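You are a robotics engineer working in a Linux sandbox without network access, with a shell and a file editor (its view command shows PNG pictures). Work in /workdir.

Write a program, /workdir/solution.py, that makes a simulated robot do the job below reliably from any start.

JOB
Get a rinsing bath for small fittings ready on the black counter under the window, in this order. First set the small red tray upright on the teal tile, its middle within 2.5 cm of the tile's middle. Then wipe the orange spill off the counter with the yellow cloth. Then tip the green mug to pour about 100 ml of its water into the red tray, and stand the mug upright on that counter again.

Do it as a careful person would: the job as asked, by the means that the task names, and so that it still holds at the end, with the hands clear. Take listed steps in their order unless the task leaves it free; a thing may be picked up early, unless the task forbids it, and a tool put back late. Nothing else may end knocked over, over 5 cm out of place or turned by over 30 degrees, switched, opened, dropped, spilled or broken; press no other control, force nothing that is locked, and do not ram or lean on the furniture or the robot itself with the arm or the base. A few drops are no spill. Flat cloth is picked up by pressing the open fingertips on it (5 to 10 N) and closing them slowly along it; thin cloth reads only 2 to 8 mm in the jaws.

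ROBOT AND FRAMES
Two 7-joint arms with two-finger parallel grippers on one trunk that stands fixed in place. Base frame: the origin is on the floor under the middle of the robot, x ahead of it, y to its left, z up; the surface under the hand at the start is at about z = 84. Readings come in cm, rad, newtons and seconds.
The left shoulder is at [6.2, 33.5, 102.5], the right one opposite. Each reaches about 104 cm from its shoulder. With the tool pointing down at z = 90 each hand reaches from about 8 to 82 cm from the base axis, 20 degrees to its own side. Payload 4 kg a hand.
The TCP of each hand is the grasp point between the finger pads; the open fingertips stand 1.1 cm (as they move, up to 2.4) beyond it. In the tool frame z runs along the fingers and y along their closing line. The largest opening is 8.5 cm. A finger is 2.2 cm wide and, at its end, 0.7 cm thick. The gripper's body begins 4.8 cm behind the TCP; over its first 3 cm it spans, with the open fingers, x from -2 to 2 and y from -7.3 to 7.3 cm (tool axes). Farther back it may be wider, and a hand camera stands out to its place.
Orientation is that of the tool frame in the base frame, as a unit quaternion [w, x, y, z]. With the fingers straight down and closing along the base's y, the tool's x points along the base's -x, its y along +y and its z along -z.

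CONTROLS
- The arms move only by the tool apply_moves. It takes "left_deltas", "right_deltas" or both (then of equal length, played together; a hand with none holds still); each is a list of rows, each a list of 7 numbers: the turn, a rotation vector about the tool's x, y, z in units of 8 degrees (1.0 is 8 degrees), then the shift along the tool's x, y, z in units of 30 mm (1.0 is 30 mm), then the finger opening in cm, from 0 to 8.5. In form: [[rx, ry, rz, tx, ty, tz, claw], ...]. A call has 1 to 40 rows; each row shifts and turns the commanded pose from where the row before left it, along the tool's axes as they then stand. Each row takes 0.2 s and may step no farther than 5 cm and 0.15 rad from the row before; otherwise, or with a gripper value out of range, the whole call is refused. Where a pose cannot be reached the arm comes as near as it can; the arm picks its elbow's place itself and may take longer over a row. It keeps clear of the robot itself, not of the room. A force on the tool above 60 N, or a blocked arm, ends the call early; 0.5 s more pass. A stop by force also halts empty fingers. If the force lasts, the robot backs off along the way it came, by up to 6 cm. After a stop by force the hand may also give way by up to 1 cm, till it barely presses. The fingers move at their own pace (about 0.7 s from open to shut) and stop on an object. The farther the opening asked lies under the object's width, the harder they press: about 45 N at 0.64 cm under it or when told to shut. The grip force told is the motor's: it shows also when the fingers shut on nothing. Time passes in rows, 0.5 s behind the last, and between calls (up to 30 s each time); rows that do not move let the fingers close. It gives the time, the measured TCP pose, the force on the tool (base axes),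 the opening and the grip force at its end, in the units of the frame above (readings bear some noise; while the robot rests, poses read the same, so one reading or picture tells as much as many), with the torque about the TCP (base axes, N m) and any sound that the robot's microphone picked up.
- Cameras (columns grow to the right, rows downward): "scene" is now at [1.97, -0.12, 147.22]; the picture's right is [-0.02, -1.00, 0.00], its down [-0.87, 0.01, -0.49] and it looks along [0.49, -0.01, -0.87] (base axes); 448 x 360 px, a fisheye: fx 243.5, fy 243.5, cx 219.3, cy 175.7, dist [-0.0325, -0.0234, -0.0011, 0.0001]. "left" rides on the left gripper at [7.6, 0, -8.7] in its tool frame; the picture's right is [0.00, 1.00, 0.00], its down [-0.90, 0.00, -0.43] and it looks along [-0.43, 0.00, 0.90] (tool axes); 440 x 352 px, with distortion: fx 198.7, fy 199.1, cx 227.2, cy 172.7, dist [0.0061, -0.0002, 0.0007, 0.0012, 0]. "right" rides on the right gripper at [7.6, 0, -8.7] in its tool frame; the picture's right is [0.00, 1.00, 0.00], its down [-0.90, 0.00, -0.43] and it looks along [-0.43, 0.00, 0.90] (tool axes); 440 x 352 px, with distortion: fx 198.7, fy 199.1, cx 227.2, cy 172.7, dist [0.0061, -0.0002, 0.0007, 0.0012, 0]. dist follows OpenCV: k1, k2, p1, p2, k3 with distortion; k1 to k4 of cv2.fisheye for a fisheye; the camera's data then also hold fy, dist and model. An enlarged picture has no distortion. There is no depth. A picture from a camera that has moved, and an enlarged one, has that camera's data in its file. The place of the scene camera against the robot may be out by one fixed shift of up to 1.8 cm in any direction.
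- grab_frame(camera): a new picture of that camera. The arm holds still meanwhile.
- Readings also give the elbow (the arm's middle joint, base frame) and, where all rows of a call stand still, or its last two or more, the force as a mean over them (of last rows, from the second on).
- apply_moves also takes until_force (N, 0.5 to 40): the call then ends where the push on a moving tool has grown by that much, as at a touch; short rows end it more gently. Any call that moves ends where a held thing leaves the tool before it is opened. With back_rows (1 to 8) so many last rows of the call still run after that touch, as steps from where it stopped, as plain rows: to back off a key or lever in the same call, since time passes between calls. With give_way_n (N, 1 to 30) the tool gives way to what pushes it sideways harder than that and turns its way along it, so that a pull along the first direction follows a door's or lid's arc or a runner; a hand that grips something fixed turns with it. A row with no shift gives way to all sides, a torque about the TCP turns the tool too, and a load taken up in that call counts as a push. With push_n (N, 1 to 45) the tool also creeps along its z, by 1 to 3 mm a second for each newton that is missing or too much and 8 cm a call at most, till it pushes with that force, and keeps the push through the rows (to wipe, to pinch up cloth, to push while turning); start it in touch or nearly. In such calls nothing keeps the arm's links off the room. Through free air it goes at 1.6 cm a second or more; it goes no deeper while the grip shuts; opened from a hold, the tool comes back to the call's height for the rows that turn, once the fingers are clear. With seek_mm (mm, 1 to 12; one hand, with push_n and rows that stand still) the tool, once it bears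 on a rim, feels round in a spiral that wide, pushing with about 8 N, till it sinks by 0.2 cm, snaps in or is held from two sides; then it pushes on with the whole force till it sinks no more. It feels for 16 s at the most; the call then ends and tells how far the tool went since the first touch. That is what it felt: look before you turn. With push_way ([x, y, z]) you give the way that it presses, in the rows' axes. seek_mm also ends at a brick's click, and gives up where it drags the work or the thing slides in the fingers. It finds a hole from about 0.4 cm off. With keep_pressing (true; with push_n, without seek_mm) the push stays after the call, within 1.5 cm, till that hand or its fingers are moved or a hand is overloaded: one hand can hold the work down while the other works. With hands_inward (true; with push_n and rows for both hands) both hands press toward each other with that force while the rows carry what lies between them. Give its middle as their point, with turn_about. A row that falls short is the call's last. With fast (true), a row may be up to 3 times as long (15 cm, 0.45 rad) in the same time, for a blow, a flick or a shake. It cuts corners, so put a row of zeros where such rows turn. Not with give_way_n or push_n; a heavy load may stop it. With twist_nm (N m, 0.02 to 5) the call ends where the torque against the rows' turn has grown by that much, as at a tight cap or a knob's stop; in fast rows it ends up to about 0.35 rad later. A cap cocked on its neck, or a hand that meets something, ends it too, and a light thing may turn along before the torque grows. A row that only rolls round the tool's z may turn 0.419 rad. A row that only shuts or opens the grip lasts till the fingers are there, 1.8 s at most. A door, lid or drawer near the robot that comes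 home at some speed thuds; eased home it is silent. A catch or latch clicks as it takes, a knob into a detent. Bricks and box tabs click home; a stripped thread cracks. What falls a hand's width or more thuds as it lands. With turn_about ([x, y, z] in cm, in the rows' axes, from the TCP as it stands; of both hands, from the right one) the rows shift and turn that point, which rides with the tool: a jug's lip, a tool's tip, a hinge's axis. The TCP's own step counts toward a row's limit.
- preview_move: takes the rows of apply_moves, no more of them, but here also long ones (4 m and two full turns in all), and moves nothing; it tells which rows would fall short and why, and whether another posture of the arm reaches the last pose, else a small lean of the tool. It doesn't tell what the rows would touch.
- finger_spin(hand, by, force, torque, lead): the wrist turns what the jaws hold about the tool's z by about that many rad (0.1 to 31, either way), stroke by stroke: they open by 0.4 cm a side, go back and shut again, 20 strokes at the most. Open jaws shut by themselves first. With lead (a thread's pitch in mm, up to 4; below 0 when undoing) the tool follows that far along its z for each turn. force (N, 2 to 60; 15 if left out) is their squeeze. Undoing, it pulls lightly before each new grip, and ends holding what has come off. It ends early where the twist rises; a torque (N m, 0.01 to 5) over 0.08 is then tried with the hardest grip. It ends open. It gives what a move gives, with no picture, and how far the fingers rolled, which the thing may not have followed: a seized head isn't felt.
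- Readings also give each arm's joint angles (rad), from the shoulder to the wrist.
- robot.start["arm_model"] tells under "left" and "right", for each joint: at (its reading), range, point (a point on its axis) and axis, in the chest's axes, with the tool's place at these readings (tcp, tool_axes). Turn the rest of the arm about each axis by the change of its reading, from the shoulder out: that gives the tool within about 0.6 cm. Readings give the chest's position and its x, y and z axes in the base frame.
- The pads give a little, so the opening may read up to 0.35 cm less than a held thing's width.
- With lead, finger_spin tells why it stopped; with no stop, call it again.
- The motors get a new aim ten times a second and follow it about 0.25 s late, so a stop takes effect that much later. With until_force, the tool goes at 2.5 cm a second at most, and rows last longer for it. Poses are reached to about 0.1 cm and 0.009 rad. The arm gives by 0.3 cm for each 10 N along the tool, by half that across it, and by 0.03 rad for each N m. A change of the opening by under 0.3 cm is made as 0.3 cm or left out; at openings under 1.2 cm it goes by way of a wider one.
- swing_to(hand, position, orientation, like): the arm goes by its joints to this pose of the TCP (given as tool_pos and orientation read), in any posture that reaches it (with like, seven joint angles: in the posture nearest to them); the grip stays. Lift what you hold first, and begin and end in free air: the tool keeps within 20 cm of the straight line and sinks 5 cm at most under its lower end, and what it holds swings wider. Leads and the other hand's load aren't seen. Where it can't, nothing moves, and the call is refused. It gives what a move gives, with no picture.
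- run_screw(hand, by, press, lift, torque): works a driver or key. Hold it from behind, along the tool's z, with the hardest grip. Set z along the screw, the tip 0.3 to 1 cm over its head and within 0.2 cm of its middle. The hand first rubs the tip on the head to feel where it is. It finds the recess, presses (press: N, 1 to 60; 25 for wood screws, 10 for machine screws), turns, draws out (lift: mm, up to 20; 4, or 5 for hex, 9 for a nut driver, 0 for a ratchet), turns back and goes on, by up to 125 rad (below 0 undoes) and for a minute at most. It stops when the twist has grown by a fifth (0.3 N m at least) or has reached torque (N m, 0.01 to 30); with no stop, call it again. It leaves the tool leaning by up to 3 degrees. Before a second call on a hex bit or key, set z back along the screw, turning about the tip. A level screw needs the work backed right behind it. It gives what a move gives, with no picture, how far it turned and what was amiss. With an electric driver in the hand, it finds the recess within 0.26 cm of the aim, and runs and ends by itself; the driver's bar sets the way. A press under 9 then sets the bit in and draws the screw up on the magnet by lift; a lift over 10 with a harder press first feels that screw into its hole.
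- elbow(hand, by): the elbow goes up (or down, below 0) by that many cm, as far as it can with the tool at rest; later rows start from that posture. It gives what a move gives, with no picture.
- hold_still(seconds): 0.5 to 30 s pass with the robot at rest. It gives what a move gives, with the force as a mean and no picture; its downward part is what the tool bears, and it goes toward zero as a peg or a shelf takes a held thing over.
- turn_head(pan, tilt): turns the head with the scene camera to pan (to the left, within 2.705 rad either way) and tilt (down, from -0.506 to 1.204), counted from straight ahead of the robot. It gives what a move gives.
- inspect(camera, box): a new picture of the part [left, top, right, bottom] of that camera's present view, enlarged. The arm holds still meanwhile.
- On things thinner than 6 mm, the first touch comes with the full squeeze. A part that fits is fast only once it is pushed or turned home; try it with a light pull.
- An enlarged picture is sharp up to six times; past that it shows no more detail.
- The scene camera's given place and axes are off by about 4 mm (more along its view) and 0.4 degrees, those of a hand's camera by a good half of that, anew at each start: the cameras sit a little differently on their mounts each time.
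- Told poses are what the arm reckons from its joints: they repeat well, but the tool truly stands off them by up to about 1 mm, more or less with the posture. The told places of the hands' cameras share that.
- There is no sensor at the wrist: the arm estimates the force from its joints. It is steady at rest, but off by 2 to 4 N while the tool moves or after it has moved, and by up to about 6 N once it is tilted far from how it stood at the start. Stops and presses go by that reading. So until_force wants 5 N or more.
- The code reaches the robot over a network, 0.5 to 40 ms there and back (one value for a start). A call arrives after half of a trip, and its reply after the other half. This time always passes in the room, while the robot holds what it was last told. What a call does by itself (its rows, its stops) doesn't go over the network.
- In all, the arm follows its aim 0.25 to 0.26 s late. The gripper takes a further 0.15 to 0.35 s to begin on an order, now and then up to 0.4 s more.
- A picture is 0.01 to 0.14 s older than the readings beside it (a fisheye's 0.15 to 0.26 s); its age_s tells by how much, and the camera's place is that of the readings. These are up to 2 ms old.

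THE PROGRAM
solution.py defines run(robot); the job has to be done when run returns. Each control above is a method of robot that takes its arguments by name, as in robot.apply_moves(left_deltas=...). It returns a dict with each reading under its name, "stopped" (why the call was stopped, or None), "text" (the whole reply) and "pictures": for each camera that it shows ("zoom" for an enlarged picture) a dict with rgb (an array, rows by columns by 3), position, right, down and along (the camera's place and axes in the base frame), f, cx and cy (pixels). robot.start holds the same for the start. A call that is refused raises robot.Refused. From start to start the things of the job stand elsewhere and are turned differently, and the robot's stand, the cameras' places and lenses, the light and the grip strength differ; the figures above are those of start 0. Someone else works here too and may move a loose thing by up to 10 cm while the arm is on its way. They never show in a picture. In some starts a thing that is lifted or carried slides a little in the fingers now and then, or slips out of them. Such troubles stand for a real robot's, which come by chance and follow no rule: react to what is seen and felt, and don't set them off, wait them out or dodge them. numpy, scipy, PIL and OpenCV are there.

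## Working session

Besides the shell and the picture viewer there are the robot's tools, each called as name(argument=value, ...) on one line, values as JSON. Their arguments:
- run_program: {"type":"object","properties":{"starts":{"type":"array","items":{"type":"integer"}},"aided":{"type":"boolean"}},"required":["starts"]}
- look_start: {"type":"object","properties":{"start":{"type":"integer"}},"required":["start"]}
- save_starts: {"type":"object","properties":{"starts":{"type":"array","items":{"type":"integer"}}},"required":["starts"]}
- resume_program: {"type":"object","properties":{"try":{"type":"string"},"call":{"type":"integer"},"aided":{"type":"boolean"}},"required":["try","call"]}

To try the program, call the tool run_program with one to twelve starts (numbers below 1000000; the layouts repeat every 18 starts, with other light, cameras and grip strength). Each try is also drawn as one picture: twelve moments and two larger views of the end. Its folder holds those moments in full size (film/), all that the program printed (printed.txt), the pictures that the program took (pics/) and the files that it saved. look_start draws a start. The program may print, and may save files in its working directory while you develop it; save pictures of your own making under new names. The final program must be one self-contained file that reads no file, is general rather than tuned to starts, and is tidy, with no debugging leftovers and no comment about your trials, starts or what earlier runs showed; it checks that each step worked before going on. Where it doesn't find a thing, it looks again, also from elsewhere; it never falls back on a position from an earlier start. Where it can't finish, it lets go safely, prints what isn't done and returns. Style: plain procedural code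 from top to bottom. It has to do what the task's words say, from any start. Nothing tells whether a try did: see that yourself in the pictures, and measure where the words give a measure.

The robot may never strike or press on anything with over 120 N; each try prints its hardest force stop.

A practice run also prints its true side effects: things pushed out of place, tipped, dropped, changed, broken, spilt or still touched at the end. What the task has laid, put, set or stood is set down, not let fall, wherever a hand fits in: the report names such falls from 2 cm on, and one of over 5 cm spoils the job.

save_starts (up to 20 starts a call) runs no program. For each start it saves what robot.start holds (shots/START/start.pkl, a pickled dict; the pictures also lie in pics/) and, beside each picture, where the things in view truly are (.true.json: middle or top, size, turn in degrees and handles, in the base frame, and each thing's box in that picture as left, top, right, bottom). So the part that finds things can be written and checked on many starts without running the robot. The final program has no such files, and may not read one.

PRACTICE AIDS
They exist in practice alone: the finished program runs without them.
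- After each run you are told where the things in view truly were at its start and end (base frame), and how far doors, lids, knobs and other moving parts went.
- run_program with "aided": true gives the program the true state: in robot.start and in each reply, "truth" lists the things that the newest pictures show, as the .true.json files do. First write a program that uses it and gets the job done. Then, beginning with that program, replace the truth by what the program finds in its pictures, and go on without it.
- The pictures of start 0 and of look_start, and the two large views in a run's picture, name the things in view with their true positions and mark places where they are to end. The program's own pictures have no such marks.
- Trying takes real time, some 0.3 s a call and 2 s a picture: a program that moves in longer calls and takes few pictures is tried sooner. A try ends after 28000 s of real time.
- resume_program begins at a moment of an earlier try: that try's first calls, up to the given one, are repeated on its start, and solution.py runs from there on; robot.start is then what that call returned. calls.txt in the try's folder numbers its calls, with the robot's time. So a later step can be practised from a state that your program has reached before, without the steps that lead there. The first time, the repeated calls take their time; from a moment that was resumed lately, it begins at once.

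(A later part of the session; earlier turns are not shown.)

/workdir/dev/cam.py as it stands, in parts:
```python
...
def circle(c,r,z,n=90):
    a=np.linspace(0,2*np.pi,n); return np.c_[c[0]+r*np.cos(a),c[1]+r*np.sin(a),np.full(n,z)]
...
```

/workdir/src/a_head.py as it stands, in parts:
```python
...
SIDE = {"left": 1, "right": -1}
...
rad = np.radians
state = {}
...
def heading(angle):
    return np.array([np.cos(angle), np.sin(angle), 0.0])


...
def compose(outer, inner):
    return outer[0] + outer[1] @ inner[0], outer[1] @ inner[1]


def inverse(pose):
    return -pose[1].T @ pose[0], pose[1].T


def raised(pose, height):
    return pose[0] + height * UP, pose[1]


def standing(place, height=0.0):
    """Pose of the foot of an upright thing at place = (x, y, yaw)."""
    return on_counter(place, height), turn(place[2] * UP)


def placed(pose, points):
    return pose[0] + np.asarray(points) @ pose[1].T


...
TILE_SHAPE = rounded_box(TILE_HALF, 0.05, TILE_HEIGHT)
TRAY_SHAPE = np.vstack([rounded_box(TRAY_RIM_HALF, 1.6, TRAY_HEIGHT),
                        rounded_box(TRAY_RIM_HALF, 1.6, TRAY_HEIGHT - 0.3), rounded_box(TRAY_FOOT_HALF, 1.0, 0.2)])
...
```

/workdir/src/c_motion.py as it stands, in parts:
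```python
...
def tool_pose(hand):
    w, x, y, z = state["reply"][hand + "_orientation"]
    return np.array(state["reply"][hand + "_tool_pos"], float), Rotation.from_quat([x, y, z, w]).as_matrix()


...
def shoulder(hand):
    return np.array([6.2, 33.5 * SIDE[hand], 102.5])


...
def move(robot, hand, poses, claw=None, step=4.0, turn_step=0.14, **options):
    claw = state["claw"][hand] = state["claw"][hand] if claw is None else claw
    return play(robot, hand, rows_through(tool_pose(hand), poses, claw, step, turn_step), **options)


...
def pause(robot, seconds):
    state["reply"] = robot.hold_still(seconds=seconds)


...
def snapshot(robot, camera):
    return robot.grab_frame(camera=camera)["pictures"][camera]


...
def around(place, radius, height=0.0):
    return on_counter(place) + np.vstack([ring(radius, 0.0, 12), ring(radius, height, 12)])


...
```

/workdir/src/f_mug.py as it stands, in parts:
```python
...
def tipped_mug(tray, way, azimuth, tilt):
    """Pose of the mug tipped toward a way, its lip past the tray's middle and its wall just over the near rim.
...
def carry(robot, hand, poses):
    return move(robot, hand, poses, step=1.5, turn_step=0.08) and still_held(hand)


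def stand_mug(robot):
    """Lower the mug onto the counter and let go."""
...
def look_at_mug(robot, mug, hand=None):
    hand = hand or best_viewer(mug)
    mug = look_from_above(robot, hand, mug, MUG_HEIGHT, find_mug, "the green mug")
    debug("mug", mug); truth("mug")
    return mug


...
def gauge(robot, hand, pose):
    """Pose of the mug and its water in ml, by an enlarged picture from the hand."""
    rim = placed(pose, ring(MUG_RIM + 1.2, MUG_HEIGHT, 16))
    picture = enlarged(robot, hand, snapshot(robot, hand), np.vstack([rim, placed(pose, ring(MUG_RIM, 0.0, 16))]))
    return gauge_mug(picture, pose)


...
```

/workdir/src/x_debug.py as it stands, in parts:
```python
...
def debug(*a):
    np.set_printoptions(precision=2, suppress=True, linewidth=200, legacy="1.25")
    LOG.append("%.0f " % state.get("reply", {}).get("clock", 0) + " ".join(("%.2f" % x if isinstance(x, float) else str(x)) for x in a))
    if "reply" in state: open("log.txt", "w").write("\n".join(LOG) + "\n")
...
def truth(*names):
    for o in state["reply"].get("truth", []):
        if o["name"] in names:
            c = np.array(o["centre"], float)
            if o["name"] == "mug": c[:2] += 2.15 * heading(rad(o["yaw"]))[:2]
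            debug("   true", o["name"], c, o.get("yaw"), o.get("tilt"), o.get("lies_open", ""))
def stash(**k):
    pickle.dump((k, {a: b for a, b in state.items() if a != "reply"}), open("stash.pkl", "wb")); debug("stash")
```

```bash
cd /workdir; cat src/f_mug.py src/x_debug.py src/z_run.py; cat dev/mk.sh dev/lg.sh dev/L.py dev/pick.py dev/sheet.py
```

```text
# ---------------------------------------------------------------- the mug

def mug_grasp(azimuth, side, lean):
    """Tool pose in the mug's frame that pinches the rim at this angle from the handle."""
    outward, toward = heading(azimuth), azimuth + side * np.pi / 2
    height = MUG_HEIGHT + 0.2 - 1.7 * np.cos(lean) + 1.95 * np.sin(lean)
    position = (MUG_RIM - 0.3) * outward + height * UP - np.sin(lean) * heading(toward)
    return position, turn(MUG_TAPER * np.cross(UP, outward)) @ leaning_tool(toward, lean)


def tipped_mug(tray, way, azimuth, tilt):
    """Pose of the mug tipped toward a way, its lip past the tray's middle and its wall just over the near rim.

    The lip is opposite the grasp, which lies at this azimuth from the handle."""
    slope = max(tilt, 0.0) + MUG_TAPER
    drop = min(MUG_HEIGHT * np.cos(slope), (LIP_PAST_MIDDLE + TRAY_RIM_HALF[0]) / np.tan(slope))
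    lip = on_counter(tray, TILE_HEIGHT + TRAY_HEIGHT + RIM_CLEARANCE + max(drop, 1.0)) + LIP_PAST_MIDDLE * heading(way)
    axes = turn(tilt * np.cross(UP, heading(way))) @ turn((way + np.pi - azimuth) * UP)
    return lip - axes @ (MUG_HEIGHT * UP - MUG_RIM * heading(azimuth)), axes


def pour_options(tray):
    """Ways of pouring along the tray's length, as (cost, hand, way, side, lean)."""
    options = []
    for hand, flip, side, lean in itertools.product(SIDE, (0, np.pi), (1, -1), rad([0, 10, 20, 27])):
        way, grasp = tray[2] + flip, mug_grasp(0.0, side, lean)
        costs = [strain(hand, compose(tipped_mug(tray, way, 0.0, tilt), grasp)) for tilt in rad([0, 40, 78])]
        options.append((np.mean(costs) + (lean / 0.4) ** 2, hand, way, side, lean))
    return options


def plan_pour(mug, tray):
    """Grasps of the mug where it stands that serve for pouring, as (cost, hand, way, azimuth, grasp), best first."""
    plans = []
    for cost, hand, way, side, lean in pour_options(tray):
        if cost == np.inf:
            continue
        for azimuth in rad([sign * angle for sign in (1, -1) for angle in range(40, 121, 10)]):
            grasp = mug_grasp(azimuth, side, lean)
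            pick = compose(standing(mug), grasp)
            turning = wrap(way + np.pi - azimuth - mug[2])
            total = cost + max(strain(hand, pick), strain(hand, hovering(pick))) + 0.3 * turning ** 2
            if total < np.inf and abs(turning) < 2.6:
                plans.append((total, len(plans), hand, way, azimuth, grasp))
    return [(plan[0], *plan[2:]) for plan in sorted(plans)]


def free_spots(clutter):
    """Places for the mug on the bare counter, each with its distance from the nearest thing."""
    spots = np.array(list(itertools.product(np.arange(30.0, 90.0, 3.0), np.arange(-60.0, 61.0, 3.0))))
    spots = spots[(wall_distance(spots) > 13) & (wall_distance(spots) < COUNTER_DEPTH - 10)]
    room = np.array([np.linalg.norm(clutter[:, :2] - spot, axis=1).min() for spot in spots])
    return [(spot, distance) for spot, distance in zip(spots, room) if distance > 9.5]


def plan_shift(mug, tray, clutter):
    """Ways of moving the mug to a free spot from where it can be poured, as (hand, grasp, spot), best first."""
    _, pourer, way, _, _ = min(pour_options(tray))
    beside_tray = on_counter(tray) - 19 * heading(way)
    spots = sorted(((max(0, gap(spot, shoulder(pourer)) - 57) / 4) ** 2 + (max(0, 38 - gap(spot, shoulder(pourer))) / 4) ** 2
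                    + (gap(spot, beside_tray) / 15) ** 2 + (gap(spot, mug) / 30) ** 2 + max(0, 13 - room), n, spot)
                   for n, (spot, room) in enumerate(free_spots(clutter)))
    picks = []
    for hand, side, angle in itertools.product(SIDE, (1, -1), range(40, 321, 10)):
        for lean in rad([10, 20, 27, 34, 40, 45, 50, 54, 58]):
            grasp = mug_grasp(rad(angle), side, lean)
            pick = compose(standing(mug), grasp)
            cost = max(strain(hand, pick), strain(hand, hovering(pick))) + (lean / 0.3) ** 2
            if cost < np.inf:
                picks.append((cost, len(picks), hand, grasp))
    plans = []
    for (cost, _, hand, grasp), (spot_cost, _, spot) in itertools.product(sorted(picks)[:8], spots[:60:2]):
        for turning in rad([0, -25, 25, -50, 50]):
            goal = np.array([*spot, mug[2] + turning])
            handle_off = abs(abs(wrap(goal[2] - way - np.pi)) - rad(80))
            total = (cost + spot_cost + strain(hand, compose(standing(goal, 2.0), grasp)) + 0.5 * turning ** 2
                     + max(0, handle_off - 0.6))
            if total < np.inf:
                plans.append((total, len(plans), hand, grasp, goal))
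    return [plan[2:] for plan in sorted(plans)]


def carry_height(start, end, clutter):
    """Low over the bare counter, and higher where other things lie near the way."""
    way = np.linspace(start[:2], end[:2], 15)
    room = np.linalg.norm(way[:, None] - clutter[None, :, :2], axis=2).min(axis=1)
    return 1.5 if room.min() > min(9.0, room[0] - 0.5, room[-1] - 0.5) else TILE_HEIGHT + TRAY_HEIGHT + 1.5


def carry(robot, hand, poses):
    return move(robot, hand, poses, step=1.5, turn_step=0.08) and still_held(hand)


def stand_mug(robot):
    """Lower the mug onto the counter and let go."""
    hand, grip_z = state["held"]
    position, axes = tool_pose(hand)
    if still_held(hand):
        lower_to_touch(robot, hand, (np.array([position[0], position[1], grip_z - 0.4]), axes), 7.0)
    let_go(robot, hand)


def look_at_mug(robot, mug, hand=None):
    hand = hand or best_viewer(mug)
    mug = look_from_above(robot, hand, mug, MUG_HEIGHT, find_mug, "the green mug")
    debug("mug", mug); truth("mug")
    return mug


def shift_mug(robot, mug, tray, clutter):
    """Move the mug to a free spot near the tray. Gives where it is to be expected afterwards."""
    plans = plan_shift(mug, tray, clutter)
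    if not plans:
        raise RuntimeError("the mug is out of reach")
    for hand, grasp, goal in plans[:150:10]:
        height = carry_height(mug, goal, clutter)
        pick, put = compose(standing(mug), grasp), compose(standing(goal), grasp)
        drawn_in = between(raised(pick, height), raised(put, height), min(1.0, 2.5 / gap(mug, goal)))
        route = [raised(pick, 1.0), drawn_in, raised(put, height), raised(put, 1.5)]
        if can_follow(robot, hand, [hovering(pick), pick, *route, put]):
            break
    debug("shift plan", hand, grasp[0], np.degrees(np.arccos(-grasp[1][2, 2])), goal, height)
    mug, held = approach_and_grip(robot, hand, grasp, mug, 0.0, find_mug, 2 * np.pi)
    if not held:
        return mug
    state["held"] = hand, tool_pose(hand)[0][2]
    carry(robot, hand, [raised(tool_pose(hand), 1.0), *route[1:]])
    truth("mug")
    mug = np.array([*compose(tool_pose(hand), inverse(grasp))[0][:2], goal[2]])
    stand_mug(robot)
    return mug


def gauge(robot, hand, pose):
    """Pose of the mug and its water in ml, by an enlarged picture from the hand."""
    rim = placed(pose, ring(MUG_RIM + 1.2, MUG_HEIGHT, 16))
    picture = enlarged(robot, hand, snapshot(robot, hand), np.vstack([rim, placed(pose, ring(MUG_RIM, 0.0, 16))]))
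    return gauge_mug(picture, pose)


def tip_once(robot, hand, tray, way, azimuth, grasp, onset, end):
    """Tip briskly past the tilt at which the water reaches the lip and straight back, so that little dribbles."""
    def tipped(tilts):
        return [compose(tipped_mug(tray, way, azimuth, tilt), grasp) for tilt in tilts]

    short = onset - rad(9)
    if move(robot, hand, tipped(np.linspace(0, short, 18)[1:]), step=2.0, turn_step=0.1) and still_held(hand):
        pause(robot, 1.0)
        forward = np.linspace(short, end, int(np.ceil((end - short) / TIP_STEP)) + 1)[1:]
        move(robot, hand, tipped([*forward, *[end] * TIP_HOLD, end - 0.11, end - 0.22, end - 0.28]), step=4.5, turn_step=0.148)
        truth("mug")
        pause(robot, 1.5)
        short = end - 0.28
    return move(robot, hand, tipped(np.linspace(short, 0, 16)[1:]), step=2.0, turn_step=0.1) and still_held(hand)


def pour_water(robot, tray):
    mug = survey(robot, find_mug, "the green mug")
    clutter = find_clutter(snapshot(robot, "scene"))
    for attempt in range(8):
        mug = look_at_mug(robot, mug)
        plans = plan_pour(mug, tray)
        debug("pour plans", [round(p[0], 1) for p in plans[:3]], min(pour_options(tray)))
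        if not plans or plans[0][0] > min(pour_options(tray))[0] + 4 + 2 * attempt:
            mug = shift_mug(robot, mug, tray, clutter)
            continue
        _, hand, way, azimuth, grasp = plans[0]
        mug = look_at_mug(robot, mug, hand)
        _, full = gauge(robot, hand, standing(mug))
        debug("pour plan", hand, np.degrees([way, azimuth, np.arccos(-grasp[1][2, 2])]), "ml", full)
        mug, held = approach_and_grip(robot, hand, grasp, mug, 0.0, find_mug, 2 * np.pi)
        if not held:
            continue
        state["held"] = hand, tool_pose(hand)[0][2]
        pick = tool_pose(hand)
        over = compose(tipped_mug(tray, way, azimuth, 0.0), grasp)
        carry(robot, hand, [raised(pick, over[0][2] - pick[0][2]), over])
        pause(robot, 2.0)
        expected = compose(tool_pose(hand), inverse(grasp))
        pose, before = gauge(robot, hand, expected)
        debug("in hand", pose[0] - expected[0], before); truth("mug")
        stash(tray=tray, way=way, azimuth=azimuth, grasp=grasp, hand=hand, full=full, before=before, pick=pick, mug=mug)
        tip_once(robot, hand, tray, way, azimuth, grasp, tilt_keeping(full), tilt_keeping(full - WANTED_ML) + TIP_EXTRA)
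        pause(robot, 2.0)
        expected = compose(tool_pose(hand), inverse(grasp))
        pose, after = gauge(robot, hand, expected)
        debug("in hand", pose[0] - expected[0], after)
        carry(robot, hand, [raised(pick, over[0][2] - pick[0][2]), raised(pick, 1.5)])
        stand_mug(robot)
        mug = look_at_mug(robot, mug, hand)
        _, left = gauge(robot, hand, standing(mug))
        debug("poured", full - left, before - after)
        return


import pickle
LOG = []
def debug(*a):
    np.set_printoptions(precision=2, suppress=True, linewidth=200, legacy="1.25")
    LOG.append("%.0f " % state.get("reply", {}).get("clock", 0) + " ".join(("%.2f" % x if isinstance(x, float) else str(x)) for x in a))
    if "reply" in state: open("log.txt", "w").write("\n".join(LOG) + "\n")
def trace(h, r):
    state["calls"] = state.get("calls", 0) + 1
    debug("  .", h, r[h + "_tool_pos"], "F", r[h + "_contact_force"], "w", r[h + "_gripper_width"], r[h + "_gripper_force"], "q", np.round(r[h + "_joint angles"], 1).tolist(),
          "STOP " + r["stopped"][:150] if r["stopped"] else "", [(k, r[k]) for k in r if "reach" in k or "sound" in k or "hear" in k] or "")
def truth(*names):
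    for o in state["reply"].get("truth", []):
        if o["name"] in names:
            c = np.array(o["centre"], float)
            if o["name"] == "mug": c[:2] += 2.15 * heading(rad(o["yaw"]))[:2]
            debug("   true", o["name"], c, o.get("yaw"), o.get("tilt"), o.get("lies_open", ""))
def stash(**k):
    pickle.dump((k, {a: b for a, b in state.items() if a != "reply"}), open("stash.pkl", "wb")); debug("stash")


def run(robot):
    state.update(reply=robot.start, parked=set(), unwound=set(), head=None, held=None,
                 claw={hand: 8.5 for hand in SIDE})
    try:
        state["wall"] = survey(robot, find_wall, "the back of the counter")
        debug("wall", state["wall"])
        tray, tile = set_tray_on_tile(robot)
        pour_water(robot, tray)
    except Exception:
        import traceback; debug(traceback.format_exc())
#!/bin/bash
cat /workdir/src/[a-z]_*.py $1 > /workdir/solution.py; python3 -m py_compile /workdir/solution.py
#!/bin/bash
# lg.sh run [all]
for d in /workdir/runs/$1*; do echo "== $d"; if [ "$2" = all ]; then cut -c1-230 $d/log.txt; else grep -v '^[0-9]*   \. .*\]  *$' $d/log.txt | grep -v 'the force on the tool changed\|preview.* reach.* all\|preview all' | cut -c1-${W:-220}; fi; done
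import glob, pickle, json
for f in sorted(glob.glob('/workdir/src/[a-y]_*.py')): exec(compile(open(f).read(),f,'exec'))
from cam import loadpic, overlay, save
np.set_printoptions(precision=2,suppress=True,linewidth=170)
def pics(run): return [f[:-4] for f in sorted(glob.glob(f'/workdir/runs/{run}*/pics/*.png'))]
import sys,glob
from PIL import Image
d=sorted(glob.glob('/workdir/runs/'+sys.argv[1]+'*'))[-1]
fs=sorted(glob.glob(d+'/pics/*.png')); idx=[int(a) for a in sys.argv[2:]]
n=min(3,len(idx)); W=Image.new('RGB',(448*n,380*((len(idx)+2)//3)))
for k,i in enumerate(idx):
    im=Image.open(fs[i]); im.thumbnail((448,380)); W.paste(im,(448*(k%3),380*(k//3)))
W.save('/workdir/viz/t.png')
import sys,glob
from PIL import Image, ImageDraw
d=sorted(glob.glob('/workdir/runs/'+sys.argv[1]+'*'))[-1]
fs=sorted(glob.glob(d+'/pics/*.png'))
a=int(sys.argv[2]) if len(sys.argv)>2 else 3; b=int(sys.argv[3]) if len(sys.argv)>3 else 999
sc=float(sys.argv[4]) if len(sys.argv)>4 else 0.75
fs=fs[a:b]; w,h=int(448*sc),int(360*sc); n=max(1,1344//w)
W=Image.new('RGB',(w*min(n,len(fs)),h*((len(fs)+n-1)//n)))
for k,f in enumerate(fs):
    im=Image.open(f).convert('RGB'); im.thumbnail((w,h)); ImageDraw.Draw(im).text((3,3),str(a+k)+' '+f.split('/')[-1],fill=(255,255,0)); W.paste(im,(w*(k%n),h*(k//n)))
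W.save('/workdir/viz/t.png'); print(d,len(fs))
```

```bash
cd /workdir; dev/lg.sh 009 all | grep -v "preview every" | tail -40; tail -30 runs/009_start8/calls.txt | cut -c1-160; ls runs/009_start8 runs/009_start8/pics; cat runs/009_start8/printed.txt | tail
```

```text
41   . right [56.01, -22.82, 94.12] F [1.1, 2.1, -1.9] w 3.21 0.00 q [-0.1, 0.5, -0.4, 1.6, 0.2, 0.9, -0.1]  
42   . right [55.92, -22.78, 102.96] F [-1.0, 0.2, -2.1] w 3.21 0.00 q [-0.1, 0.4, -0.4, 1.4, 0.2, 1.1, -0.1]  
44   . right [51.96, -29.8, 103.91] F [0.9, 2.3, -2.0] w 8.52 0.10 q [-0.3, 0.1, -0.4, 1.9, 0.1, 0.7, -0.1]  
44 tray [ 58.19 -29.38  -1.32] tile [ 58.3  -28.57  -0.17]
44    true tag tray [ 58.1 -29.3  86.6] -75.00 0 
44    true wall tile [ 58.  -29.2  84.4] 175.00 0 
46   . right [41.82, -44.43, 109.2] F [-1.6, -0.4, -1.9] w 8.52 0.10 q [-0.5, -0.0, -0.2, 1.8, -0.0, 1.1, 0.0]  
47   . right [31.68, -59.0, 114.52] F [-0.8, 0.6, -0.3] w 8.52 0.00 q [-0.7, 0.0, 0.1, 1.5, -0.0, 1.5, 0.0]  
52   . right [58.91, -6.2, 103.72] F [0.1, 0.8, -0.9] w 8.52 0.10 q [0.1, 0.4, -0.5, 1.5, 0.3, 0.9, -0.2]  
52 mug [63.42 -4.77 -0.42]
52    true mug [63.24 -4.83 90.  ] 156.00 0 
52 pour plans [0.3, 0.3, 0.3] (0.1720730770737846, 'right', 1.8168270265479967, 1, 0.0)
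54   . right [58.83, -6.98, 103.92] F [-0.5, 0.8, -2.0] w 8.52 0.10 q [0.1, 0.4, -0.5, 1.5, 0.3, 0.9, -0.2]  
54 mug [63.42 -4.78 -0.42]
54    true mug [63.24 -4.83 90.  ] 156.00 0 
54 gauge 1.00 [ 0.01 -0.03  0.  ] 5.13 (72, 0.01818577258230647)
54 pour plan right [104.1  -50.    10.61] ml 247.67
56   . right [64.39, -9.53, 99.73] F [-0.2, 0.7, -0.8] w 3.21 0.00 q [0.2, 0.7, -0.4, 1.0, 0.3, 1.2, -0.3]  
58   . right [64.46, -9.31, 94.85] F [-1.0, 1.0, -0.6] w 3.21 0.00 q [0.2, 0.8, -0.4, 1.1, 0.3, 1.1, -0.3]  
60   . right [64.46, -9.29, 94.83] F [-1.0, -0.4, -1.7] w 0.48 38.20 q [0.2, 0.8, -0.4, 1.1, 0.3, 1.1, -0.3]  
66   . right [60.07, -37.34, 100.02] F [-0.1, -1.1, -2.7] w 0.36 35.60 q [-0.5, 0.5, -0.5, 1.4, 0.2, 1.1, 0.2]  
68 gauge 0.75 [ 0.42 -0.2   0.  ] 5.42 (31, 0.018975718225524574)
68 in hand [-0.2   0.22 -0.4 ] 264.40
68    true mug [ 59.24 -32.72  95.3 ] 150.00 3 
68 stash
72   . right [59.37, -35.11, 102.89] F [-0.4, 1.7, -5.2] w 0.36 36.20 q [0.2, 0.5, -0.2, 1.6, 1.0, 1.2, -0.5]  
77   . right [59.34, -34.57, 102.25] F [-1.1, 3.8, -5.4] w 0.36 36.10 q [0.3, 0.5, -0.2, 1.6, 1.0, 1.3, -0.6]  
77    true mug [ 59.54 -35.27  96.9 ] 163.00 51 
82   . right [60.03, -37.39, 100.14] F [1.4, 0.1, -3.6] w 0.36 35.40 q [-0.4, 0.5, -0.5, 1.4, 0.2, 1.1, 0.2]  
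85 gauge 0.75 [ 0.46 -0.24  0.  ] 4.64 (27, 0.012500992082792095)
85 in hand [-0.19  0.28 -0.41] 219.60
90   . right [64.33, -9.29, 96.23] F [-1.0, -0.4, -2.9] w 0.36 35.20 q [0.2, 0.7, -0.4, 1.1, 0.3, 1.2, -0.3]  
92   . right [64.41, -9.22, 94.91] F [-1.0, -1.0, 3.5] w 0.36 36.10 q [0.2, 0.8, -0.4, 1.1, 0.3, 1.1, -0.3]  
94   . right [64.38, -9.2, 94.91] F [-1.9, -0.8, -0.1] w 3.21 0.10 q [0.2, 0.8, -0.4, 1.1, 0.3, 1.1, -0.3]  
95   . right [64.23, -9.3, 99.55] F [-0.4, 1.4, -2.2] w 3.15 0.10 q [0.2, 0.7, -0.4, 1.0, 0.3, 1.3, -0.3]  
97   . right [58.78, -7.13, 103.91] F [-0.5, 1.0, 0.2] w 8.52 0.00 q [0.1, 0.4, -0.5, 1.5, 0.3, 0.8, -0.2]  
97 mug [63.76 -4.66 -0.52]
97    true mug [63.66 -4.69 90.  ] 149.00 0 
97 gauge 1.00 [ 0.01 -0.03  0.  ] 4.32 (72, 0.0033906845335920366)
97 poured 45.73 44.80
43 53.8 s apply_moves
44 53.8 s grab_frame
45 53.9 s grab_frame
46 53.9 s inspect
47 54.1 s preview_move
48 55.6 s apply_moves
49 55.6 s grab_frame
50 58.3 s apply_moves
51 60.3 s apply_moves
52 65.5 s apply_moves
53 68.0 s hold_still
54 68.0 s grab_frame
55 68.0 s inspect
56 72.1 s apply_moves
57 73.6 s hold_still
58 76.7 s apply_moves
59 78.8 s hold_still
60 82.3 s apply_moves
61 84.8 s hold_still
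62 84.8 s grab_frame
63 84.8 s inspect
64 89.9 s apply_moves
65 91.8 s apply_moves
66 94.1 s apply_moves
67 95.4 s apply_moves
68 95.5 s preview_move
69 97.1 s apply_moves
70 97.1 s grab_frame
71 97.2 s grab_frame
72 97.3 s inspect
runs/009_start8:
calls.txt
film
film.png
log.txt
pics
printed.txt
solution.py
stash.pkl

runs/009_start8/pics:
000_left.json
000_left.png
000_right.json
000_right.png
000_scene.json
000_scene.png
007_scene.json
007_scene.png
008_scene.json
008_scene.png
009_scene.json
009_scene.png
010_scene.json
010_scene.png
013_right.json
013_right.png
017_right.json
017_right.png
018_scene.json
018_scene.png
019_zoom.json
019_zoom.png
023_right.json
023_right.png
029_scene.json
029_scene.png
030_zoom.json
030_zoom.png
039_right.json
039_right.png
040_right.json
040_right.png
044_scene.json
044_scene.png
045_scene.json
045_scene.png
048_right.json
048_right.png
052_right.json
052_right.png
053_right.json
053_right.png
054_zoom.json
054_zoom.png
057_right.json
057_right.png
064_right.json
064_right.png
065_zoom.json
065_zoom.png
075_right.json
075_right.png
076_zoom.json
076_zoom.png
085_right.json
085_right.png
086_right.json
086_right.png
087_zoom.json
087_zoom.png
```

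View /workdir/start0/pics/000_scene.png

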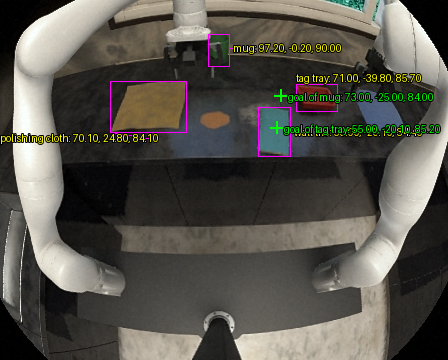

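```bash
cd /workdir; ls runs/009_start8/pics/*.png | awk '{print NR-1, $0}' | tail -14; python3 dev/pick.py 009 20 22 23 25 27 28
```

```text
16 runs/009_start8/pics/044_scene.png
17 runs/009_start8/pics/045_scene.png
18 runs/009_start8/pics/048_right.png
19 runs/009_start8/pics/052_right.png
20 runs/009_start8/pics/053_right.png
21 runs/009_start8/pics/054_zoom.png
22 runs/009_start8/pics/057_right.png
23 runs/009_start8/pics/064_right.png
24 runs/009_start8/pics/065_zoom.png
25 runs/009_start8/pics/075_right.png
26 runs/009_start8/pics/076_zoom.png
27 runs/009_start8/pics/085_right.png
28 runs/009_start8/pics/086_right.png
29 runs/009_start8/pics/087_zoom.png
```

```bash
cd /workdir; python3 dev/pick.py 009 21 23 24 25 26 29
```

```text
(no output)
```

View /workdir/viz/t.png

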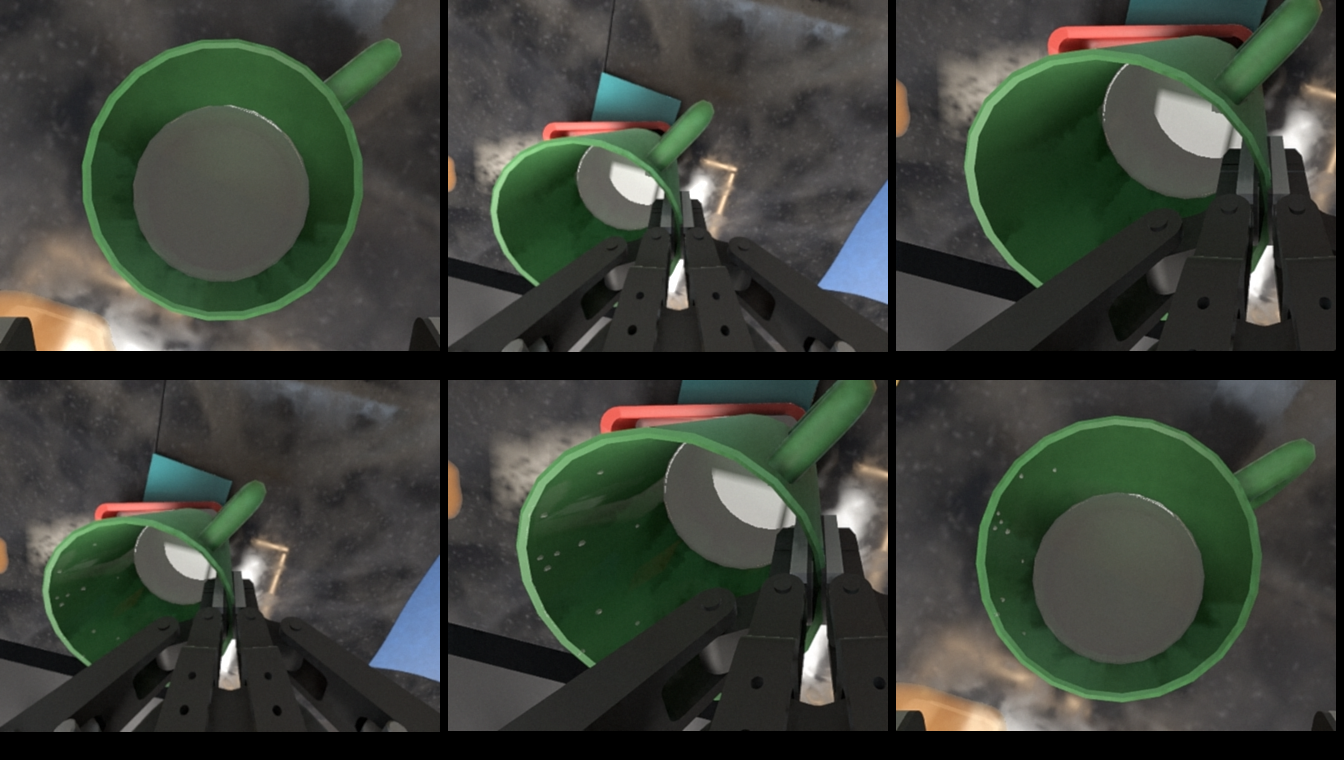

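```bash
cd /workdir; mkdir -p dev/ex; python3 - <<'E'
import pickle,base64
b=open('/workdir/runs/009_start8/stash.pkl','rb').read()
open('/workdir/dev/ex/p1.py','w').write('''
import base64
K, S = pickle.loads(base64.b64decode(%r))
def run(robot):
    state.update(S); state["reply"] = robot.start
    globals().update(K)
    pause(robot, 0.5)
    def tipped(tilts):
        return [compose(tipped_mug(tray, way, azimuth, tilt), grasp) for tilt in tilts]
    last = 55
    for end in (66, 70, 73):
        end = rad(end)
        move(robot, hand, tipped(np.linspace(0, rad(last - 8), 14)[1:]), step=2.0, turn_step=0.1)
        move(robot, hand, tipped([*np.arange(rad(last - 6), end, 0.04), *[end] * 15]), step=2.0, turn_step=0.1)
        truth("mug"); debug("cmd", np.degrees(end), np.degrees(np.arccos(compose(tool_pose(hand), inverse(grasp))[1][2, 2])))
        snapshot(robot, hand)
        move(robot, hand, tipped([end - 0.11, end - 0.22, end - 0.28]), step=4.5, turn_step=0.148)
        pause(robot, 1.5)
        move(robot, hand, tipped(np.linspace(end - 0.28, 0, 16)[1:]), step=2.0, turn_step=0.1)
        pause(robot, 2.0)
        expected = compose(tool_pose(hand), inverse(grasp))
        pose, after = gauge(robot, hand, expected)
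        debug("in hand", pose[0] - expected[0], after, before - after); truth("mug")
        last = np.degrees(end)
''' % base64.b64encode(b))
E
dev/mk.sh dev/ex/p1.py
```

```text
(no output)
```

resume_program(try="runs/009_start8", call=55, aided=true)

```text
start 8: the program ran to its end; ended at 121 s after 28 calls; force stops 0; side effects: mug is still touched; picture: runs/010_start8/film.png
truly, at the start (base frame, cm): tag tray middle [74.9, -46.1, 85.7], turned -90.0 degrees; wall tile middle [58.0, -29.2, 84.4], turned 175.0 degrees; polishing cloth middle [60.1, 24.9, 84.1], its own corners [[46.8, 38.5, 84.1], [46.4, 12.5, 84.1], [72.7, 11.7, 84.1], [73.1, 37.8, 84.1]], 100% lying open; mug middle [65.2, -5.7, 90.0], turned 156.0 degrees; window counter top [63.0, -25.0, 84.0], turned -90.0 degrees
truly, at the end (base frame, cm): tag tray middle [58.1, -29.3, 86.6], turned -75.0 degrees; wall tile middle [58.0, -29.2, 84.4], turned 175.0 degrees; polishing cloth middle [60.1, 24.9, 84.1], its own corners [[46.8, 38.5, 84.1], [46.4, 12.5, 84.1], [72.7, 11.7, 84.1], [73.1, 37.8, 84.1]], 100% lying open; mug middle [61.3, -33.8, 95.4], turned 149.0 degrees; window counter top [63.0, -25.0, 84.0], turned -90.0 degrees; counter cloth middle [60.1, -75.2, 84.1], its own corners [[46.8, -61.5, 84.1], [46.4, -87.5, 84.1], [72.7, -88.3, 84.1], [73.0, -62.2, 84.1]], 100% lying open
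```

```bash
cd /workdir; dev/lg.sh 010; ls runs/010_start8/pics/*.png | awk '{print NR-1, $0}'
```

```text
== /workdir/runs/010_start8
77    true mug [ 59.27 -35.04  96.2 ] 173.00 65 
77 cmd 66.00 66.14
86 gauge 0.71 [ 0.5  -0.24  0.  ] 4.47 (27, 0.013910614408676025)
86 in hand [-0.21  0.28 -0.49] 210.13 54.26
86    true mug [ 59.26 -32.69  95.5 ] 149.00 2 
94    true mug [ 59.16 -34.95  96.  ] 176.00 69 
94 cmd 70.00 70.21
104 gauge 0.71 [ 0.57 -0.25  0.  ] 3.74 (26, 0.007057121478563914)
104 in hand [-0.23  0.22 -0.47] 169.83 94.57
104    true mug [ 59.26 -32.79  95.4 ] 149.00 2 
111    true mug [ 59.15 -34.76  95.9 ] 179.00 72 
111 cmd 73.00 73.36
121 gauge 0.62 [ 1.71 -1.83  0.  ] 4.44 (18, 0.008844862937986697)
121 in hand [-1.15  2.05 -2.44] 208.45 55.94
121    true mug [ 59.46 -32.69  95.4 ] 149.00 6 
0 runs/010_start8/pics/067_zoom.png
1 runs/010_start8/pics/073_right.png
2 runs/010_start8/pics/079_right.png
3 runs/010_start8/pics/080_zoom.png
4 runs/010_start8/pics/084_right.png
5 runs/010_start8/pics/091_right.png
6 runs/010_start8/pics/092_zoom.png
7 runs/010_start8/pics/096_right.png
8 runs/010_start8/pics/102_right.png
9 runs/010_start8/pics/104_zoom.png
```

```bash
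cd /workdir; python3 dev/pick.py 010 1 4 7 3 6 9; dev/lg.sh 010 all | grep -v preview | cut -c1-150 | tail -14
```

```text
96   . right [59.32, -34.4, 102.2] F [-1.6, 5.7, -4.8] w 0.33 35.50 q [0.3, 0.5, -0.2, 1.6, 1.1, 1.3, -0.6]  
101   . right [60.07, -37.38, 100.16] F [-0.3, -0.2, -1.2] w 0.33 36.00 q [-0.4, 0.5, -0.5, 1.4, 0.1, 1.2, 0.2]  
104 gauge 0.71 [ 0.57 -0.25  0.  ] 3.74 (26, 0.007057121478563914)
104 in hand [-0.23  0.22 -0.47] 169.83 94.57
104    true mug [ 59.26 -32.79  95.4 ] 149.00 2 
107   . right [58.95, -33.37, 101.49] F [-0.9, 3.2, -3.6] w 0.33 36.00 q [0.4, 0.6, -0.1, 1.7, 1.2, 1.3, -0.8]  
111   . right [58.59, -31.75, 100.34] F [-1.0, 4.3, -4.4] w 0.33 35.50 q [0.6, 0.7, -0.1, 1.7, 1.2, 1.5, -0.9]  
111    true mug [ 59.15 -34.76  95.9 ] 179.00 72 
111 cmd 73.00 73.36
113   . right [59.2, -34.08, 101.82] F [-0.2, 1.8, -4.9] w 0.33 36.10 q [0.4, 0.5, -0.1, 1.7, 1.1, 1.3, -0.7]  
118   . right [60.07, -37.31, 100.2] F [-0.5, 1.1, -1.6] w 0.27 35.10 q [-0.4, 0.5, -0.5, 1.4, 0.1, 1.1, 0.2]  
121 gauge 0.62 [ 1.71 -1.83  0.  ] 4.44 (18, 0.008844862937986697)
121 in hand [-1.15  2.05 -2.44] 208.45 55.94
121    true mug [ 59.46 -32.69  95.4 ] 149.00 6 
```

View /workdir/viz/t.png

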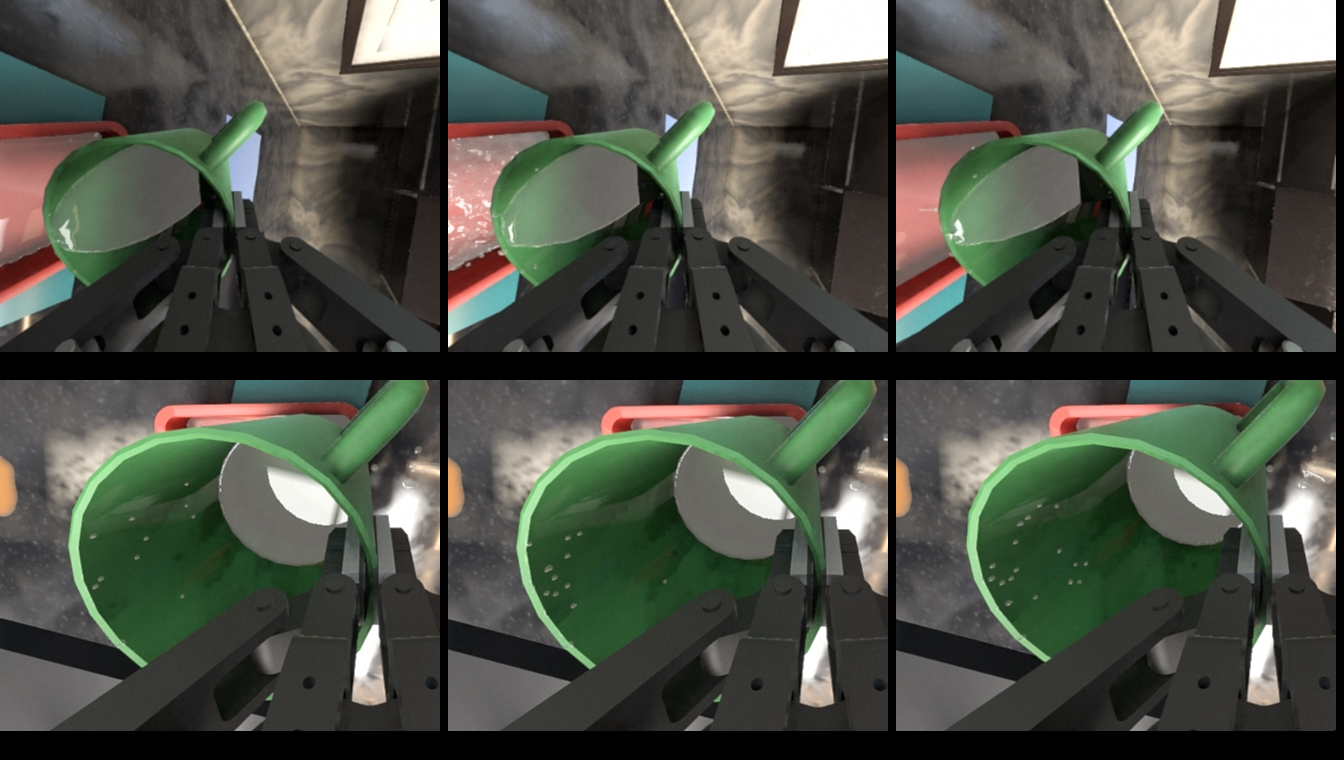

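```bash
cd /workdir; python3 - <<'E'
import pickle,base64
b=open('/workdir/runs/009_start8/stash.pkl','rb').read()
open('/workdir/dev/ex/p2.py','w').write('''
import base64
K, S = pickle.loads(base64.b64decode(%r))
END = 71
def run(robot):
    state.update(S); state["reply"] = robot.start
    globals().update(K)
    pause(robot, 0.5)
    spot = np.array([72.0, -38.0])
    def tipped(tilts):
        return [compose(tipped_mug(spot, way, azimuth, tilt), grasp) for tilt in tilts]
    last = 55
    end = rad(END)
    move(robot, hand, tipped([0]), step=1.5)
    move(robot, hand, tipped(np.linspace(0, rad(last - 8), 14)[1:]), step=2.0, turn_step=0.1)
    move(robot, hand, tipped([*np.arange(rad(last - 6), end, 0.04), *[end] * 15]), step=2.0, turn_step=0.1)
    truth("mug"); debug("cmd", np.degrees(end), np.degrees(np.arccos(compose(tool_pose(hand), inverse(grasp))[1][2, 2])))
    move(robot, hand, tipped([end - 0.11, end - 0.22, end - 0.28]), step=4.5, turn_step=0.148)
    move(robot, hand, tipped(np.linspace(end - 0.28, 0, 16)[1:]), step=2.0, turn_step=0.1)
    carry(robot, hand, [raised(pick, 5.3), raised(pick, 1.5)])
    stand_mug(robot)
    m = look_at_mug(robot, mug, hand)
    _, left = gauge(robot, hand, standing(m))
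    debug("poured", full, left, full - left)
''' % base64.b64encode(b))
E
dev/mk.sh dev/ex/p2.py
```

```text
(no output)
```

resume_program(try="runs/009_start8", call=55, aided=true)

```text
start 8: the program ran to its end; ended at 99 s after 15 calls; force stops 0; side effects: spilled 116 ml or g; something was spilt; picture: runs/011_start8/film.png
truly, at the start (base frame, cm): tag tray middle [74.9, -46.1, 85.7], turned -90.0 degrees; wall tile middle [58.0, -29.2, 84.4], turned 175.0 degrees; polishing cloth middle [60.1, 24.9, 84.1], its own corners [[46.8, 38.5, 84.1], [46.4, 12.5, 84.1], [72.7, 11.7, 84.1], [73.1, 37.8, 84.1]], 100% lying open; mug middle [65.2, -5.7, 90.0], turned 156.0 degrees; window counter top [63.0, -25.0, 84.0], turned -90.0 degrees
truly, at the end (base frame, cm): tag tray middle [58.1, -29.3, 86.6], turned -75.0 degrees; wall tile middle [58.0, -29.2, 84.4], turned 175.0 degrees; polishing cloth middle [60.1, 24.9, 84.1], its own corners [[46.8, 38.5, 84.1], [46.4, 12.5, 84.1], [72.7, 11.7, 84.1], [73.1, 37.8, 84.1]], 100% lying open; mug middle [65.5, -5.7, 90.0], turned 149.0 degrees; window counter top [63.0, -25.0, 84.0], turned -90.0 degrees
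```

```bash
cd /workdir; dev/lg.sh 011
```

```text
== /workdir/runs/011_start8
81    true mug [ 73.05 -43.49  96.  ] 177.00 70 
81 cmd 71.00 71.15
97 preview every row is in reach
99 mug [63.73 -4.52 -0.52]
99    true mug [63.66 -4.59 90.  ] 149.00 0 
99 gauge 1.00 [ 0.01 -0.05  0.  ] 3.06 (72, 0.018447644135870078)
99 poured 247.67 132.45 115.22
```

```bash
cd /workdir; cat > dev/layouts.py <<'E'
from L import *
W=np.full((3*300,6*224,3),255,np.uint8)
for s in range(18):
    T={}
    for f in glob.glob(f'/workdir/shots/{s}/pics/*.true.json'):
        d=json.load(open(f)); d=d if isinstance(d,list) else d.get('things',d)
        for o in d: T[o['name']]=o
    if s==0: print(T)
    c=T['window counter'].get('top',T['window counter'].get('centre'))
    ox,oy=(s%6)*224,(s//6)*300
    def P(p): return (int(ox+20+(c[1]+66-p[1])*1.8),int(oy+40+(c[0]+32-p[0])*1.8))
    def poly(pts,col): cv2.fillPoly(W,[cv2.convexHull(np.array([P(p) for p in pts],np.int32))],col)
    poly([[c[0]+a,c[1]+b] for a in(-29,30.5) for b in (66,-45)],(200,200,200))
    poly([[c[0]-3+a,c[1]+50+b] for a in(-13,13) for b in (13,-13)],(230,210,0))
    poly(around([c[0]-12,c[1]+25.4],4.2),(255,120,0))
    if 'wall tile' in T: t=T['wall tile']; poly(placed(standing([*t['centre'][:2],rad(t['yaw'])]),TILE_SHAPE),(0,150,150))
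    if 'tag tray' in T: t=T['tag tray']; poly(placed(standing([*t['centre'][:2],rad(t['yaw'])]),TRAY_SHAPE),(220,0,0))
    if 'mug' in T:
        t=T['mug']; b=np.array(t['centre'])+2.15*heading(rad(t['yaw'])); poly(around(b,5),(0,150,0)); cv2.line(W,P(b),P(b-9*heading(rad(t['yaw']))),(0,150,0),2)
    for h in SIDE: cv2.circle(W,P(shoulder(h)),4,(0,0,0),-1)
    cv2.putText(W,f'{s} c={c[0]:.0f},{c[1]:.0f}',(ox+20,oy+30),0,0.5,(0,0,0))
cv2.imwrite('/workdir/viz/t.png',W[...,::-1])
E
cd dev; python3 layouts.py | cut -c1-900
```

```text
{'tag tray': {'name': 'tag tray', 'centre': [71.0, -39.8, 85.7], 'size': [14.0, 10.0, 3.5], 'yaw': -90.0, 'tilt': 0, 'foot_top_z': [84.0, 87.5], 'box': [-1, 191, 48, 244]}, 'wall tile': {'name': 'wall tile', 'centre': [55.0, -20.1, 84.4], 'size': [20.0, 10.0, 0.9], 'yaw': 170.0, 'tilt': 0, 'foot_top_z': [84.0, 84.9], 'box': [30, 59, 114, 190]}, 'polishing cloth': {'name': 'polishing cloth', 'centre': [70.1, 24.8, 84.1], 'corners': [[82.7, 11.7, 84.1], [83.1, 37.8, 84.1], [56.8, 38.5, 84.1], [56.4, 12.5, 84.1]], 'top_z': 84.3, 'own_corners': [[56.8, 38.5, 84.1], [56.4, 12.5, 84.1], [82.7, 11.7, 84.1], [83.1, 37.8, 84.1]], 'lies_open': 1.0, 'box': [258, 140, 426, 257]}, 'mug': {'name': 'mug', 'centre': [97.2, -0.2, 90.0], 'size': [14.3, 10.0, 12.0], 'yaw': -40.0, 'tilt': 0, 'foot_top_z': [84.0, 96.0], 'box': [184, 288, 226, 313]}, 'window counter': {'name': 'window counter', 'top': [73.0, 
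```

View /workdir/viz/t.png

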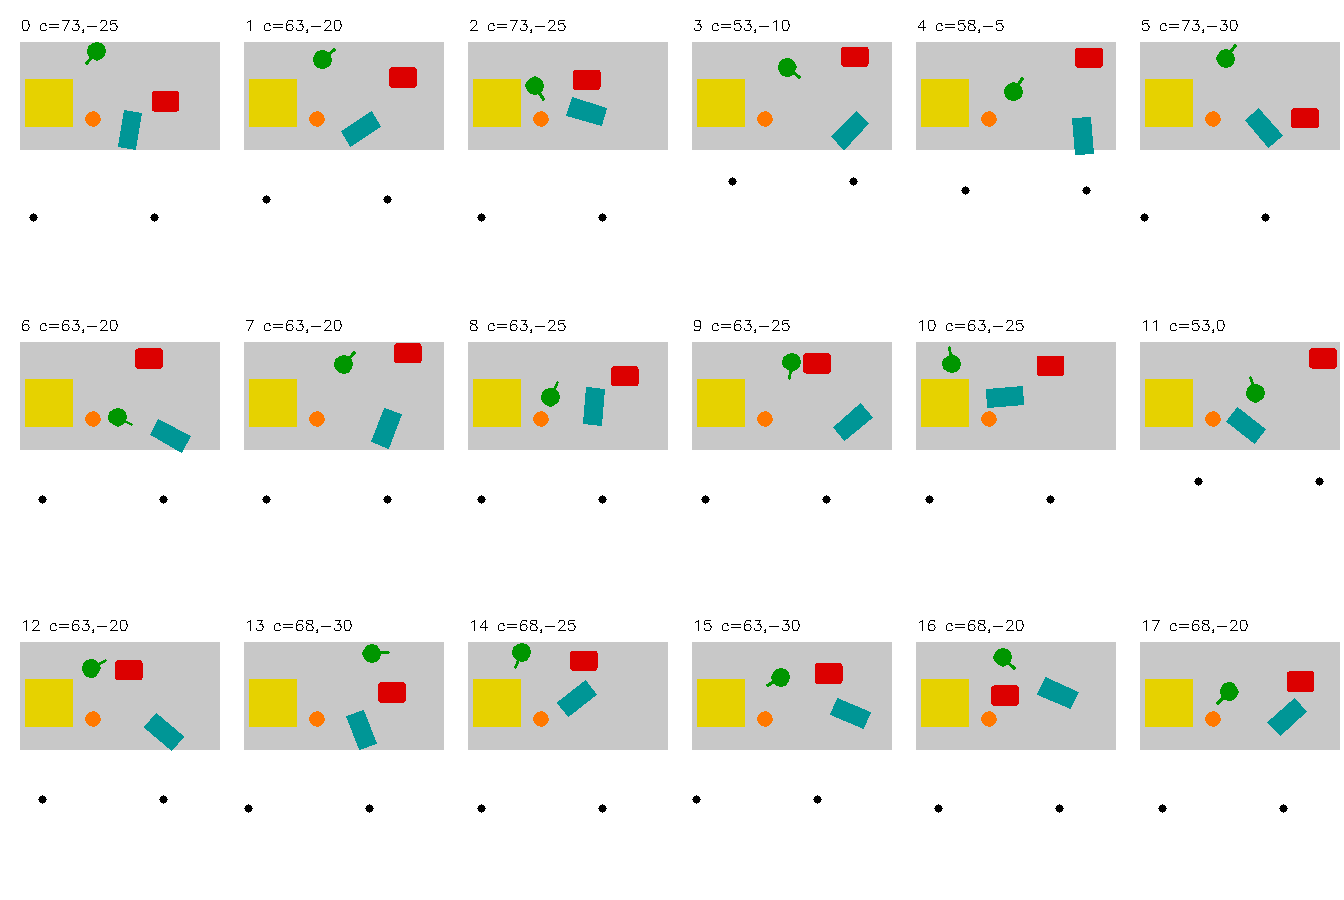

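```bash
cd /workdir; ls runs/004_start4/pics/*.png | awk '{printf "%d:%s ", NR-1, substr($0,22)}'; cat runs/004_start4/calls.txt | wc -l; grep -n "push_n" -B12 -A25 runs/004_start4/solution.py | tail -60 | cut -c1-200
```

```text
0:000_left.png 1:000_right.png 2:000_scene.png 3:008_zoom.png 4:009_left.png 5:011_zoom.png 6:013_zoom.png 7:017_zoom.png 8:019_zoom.png 9:021_zoom.png 10:022_left.png 11:025_zoom.png 21
37-    return robot.inspect(camera='scene',box=box) if box else robot.grab_frame(camera='scene')
38-def run(robot):
39-    S.rep=robot.start
40-    c=np.array(thing(robot.start,'polishing cloth')['centre']); 
41-    sp=np.array([46.0,20.3,84.])
42-    robot.turn_head(pan=0.5,tilt=0.85)
43-    g=c+[-4,-5,0]
44-    R=rot([0,0,np.radians(90)])@DOWN
45-    r=go(robot,'left',g+[0,0,15],R,8.5); brief(r,'left')
46-    r=go(robot,'left',g+[0,0,3],R,8.5); brief(r,'left')
47-    r=go(robot,'left',g+[0,0,0],R,8.5,step=0.3,until_force=6); brief(r,'left'); print(r['text'])
48-    rows=[[0,0,0,0,0,0,float(w)] for w in np.linspace(8.2,0,16)]+[[0]*7]*3
49:    r=S.rep=robot.apply_moves(left_deltas=rows,push_n=8); brief(r,'left')
50-    box=[120,90,340,270]
51-    snap(robot,box); robot.grab_frame(camera='left')
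52-    p,R=pose(r,'left')
53-    r=go(robot,'left',p+[0,0,2],R,0); brief(r,'left'); snap(robot,box)
54-    r=go(robot,'left',[sp[0],sp[1]+8,p[2]+1],R,0,step=1.5); brief(r,'left'); snap(robot,box)
55-    r=go(robot,'left',[sp[0],sp[1]+8,p[2]-1],R,0,step=0.3,until_force=6); brief(r,'left')
56-    p,R=pose(r,'left')
57:    r=go(robot,'left',[sp[0],sp[1]-6,p[2]],R,0,step=1,push_n=8); brief(r,'left'); snap(robot,box)
58-    p,R=pose(r,'left')
59-    r=go(robot,'left',p+[0,0,10],R,0); brief(r,'left'); snap(robot,box)
60-    r=go(robot,'left',p+[0,0,26],R,0); brief(r,'left'); snap(robot,box); robot.grab_frame(camera='left')
61-    r=go(robot,'left',p+[9,36,26],R,0); brief(r,'left'); snap(robot,box)
62-    print(thing(r,'polishing cloth'))
```

```bash
cd /workdir; python3 dev/pick.py 004 3 4 6 7 8 11
```

```text
(no output)
```

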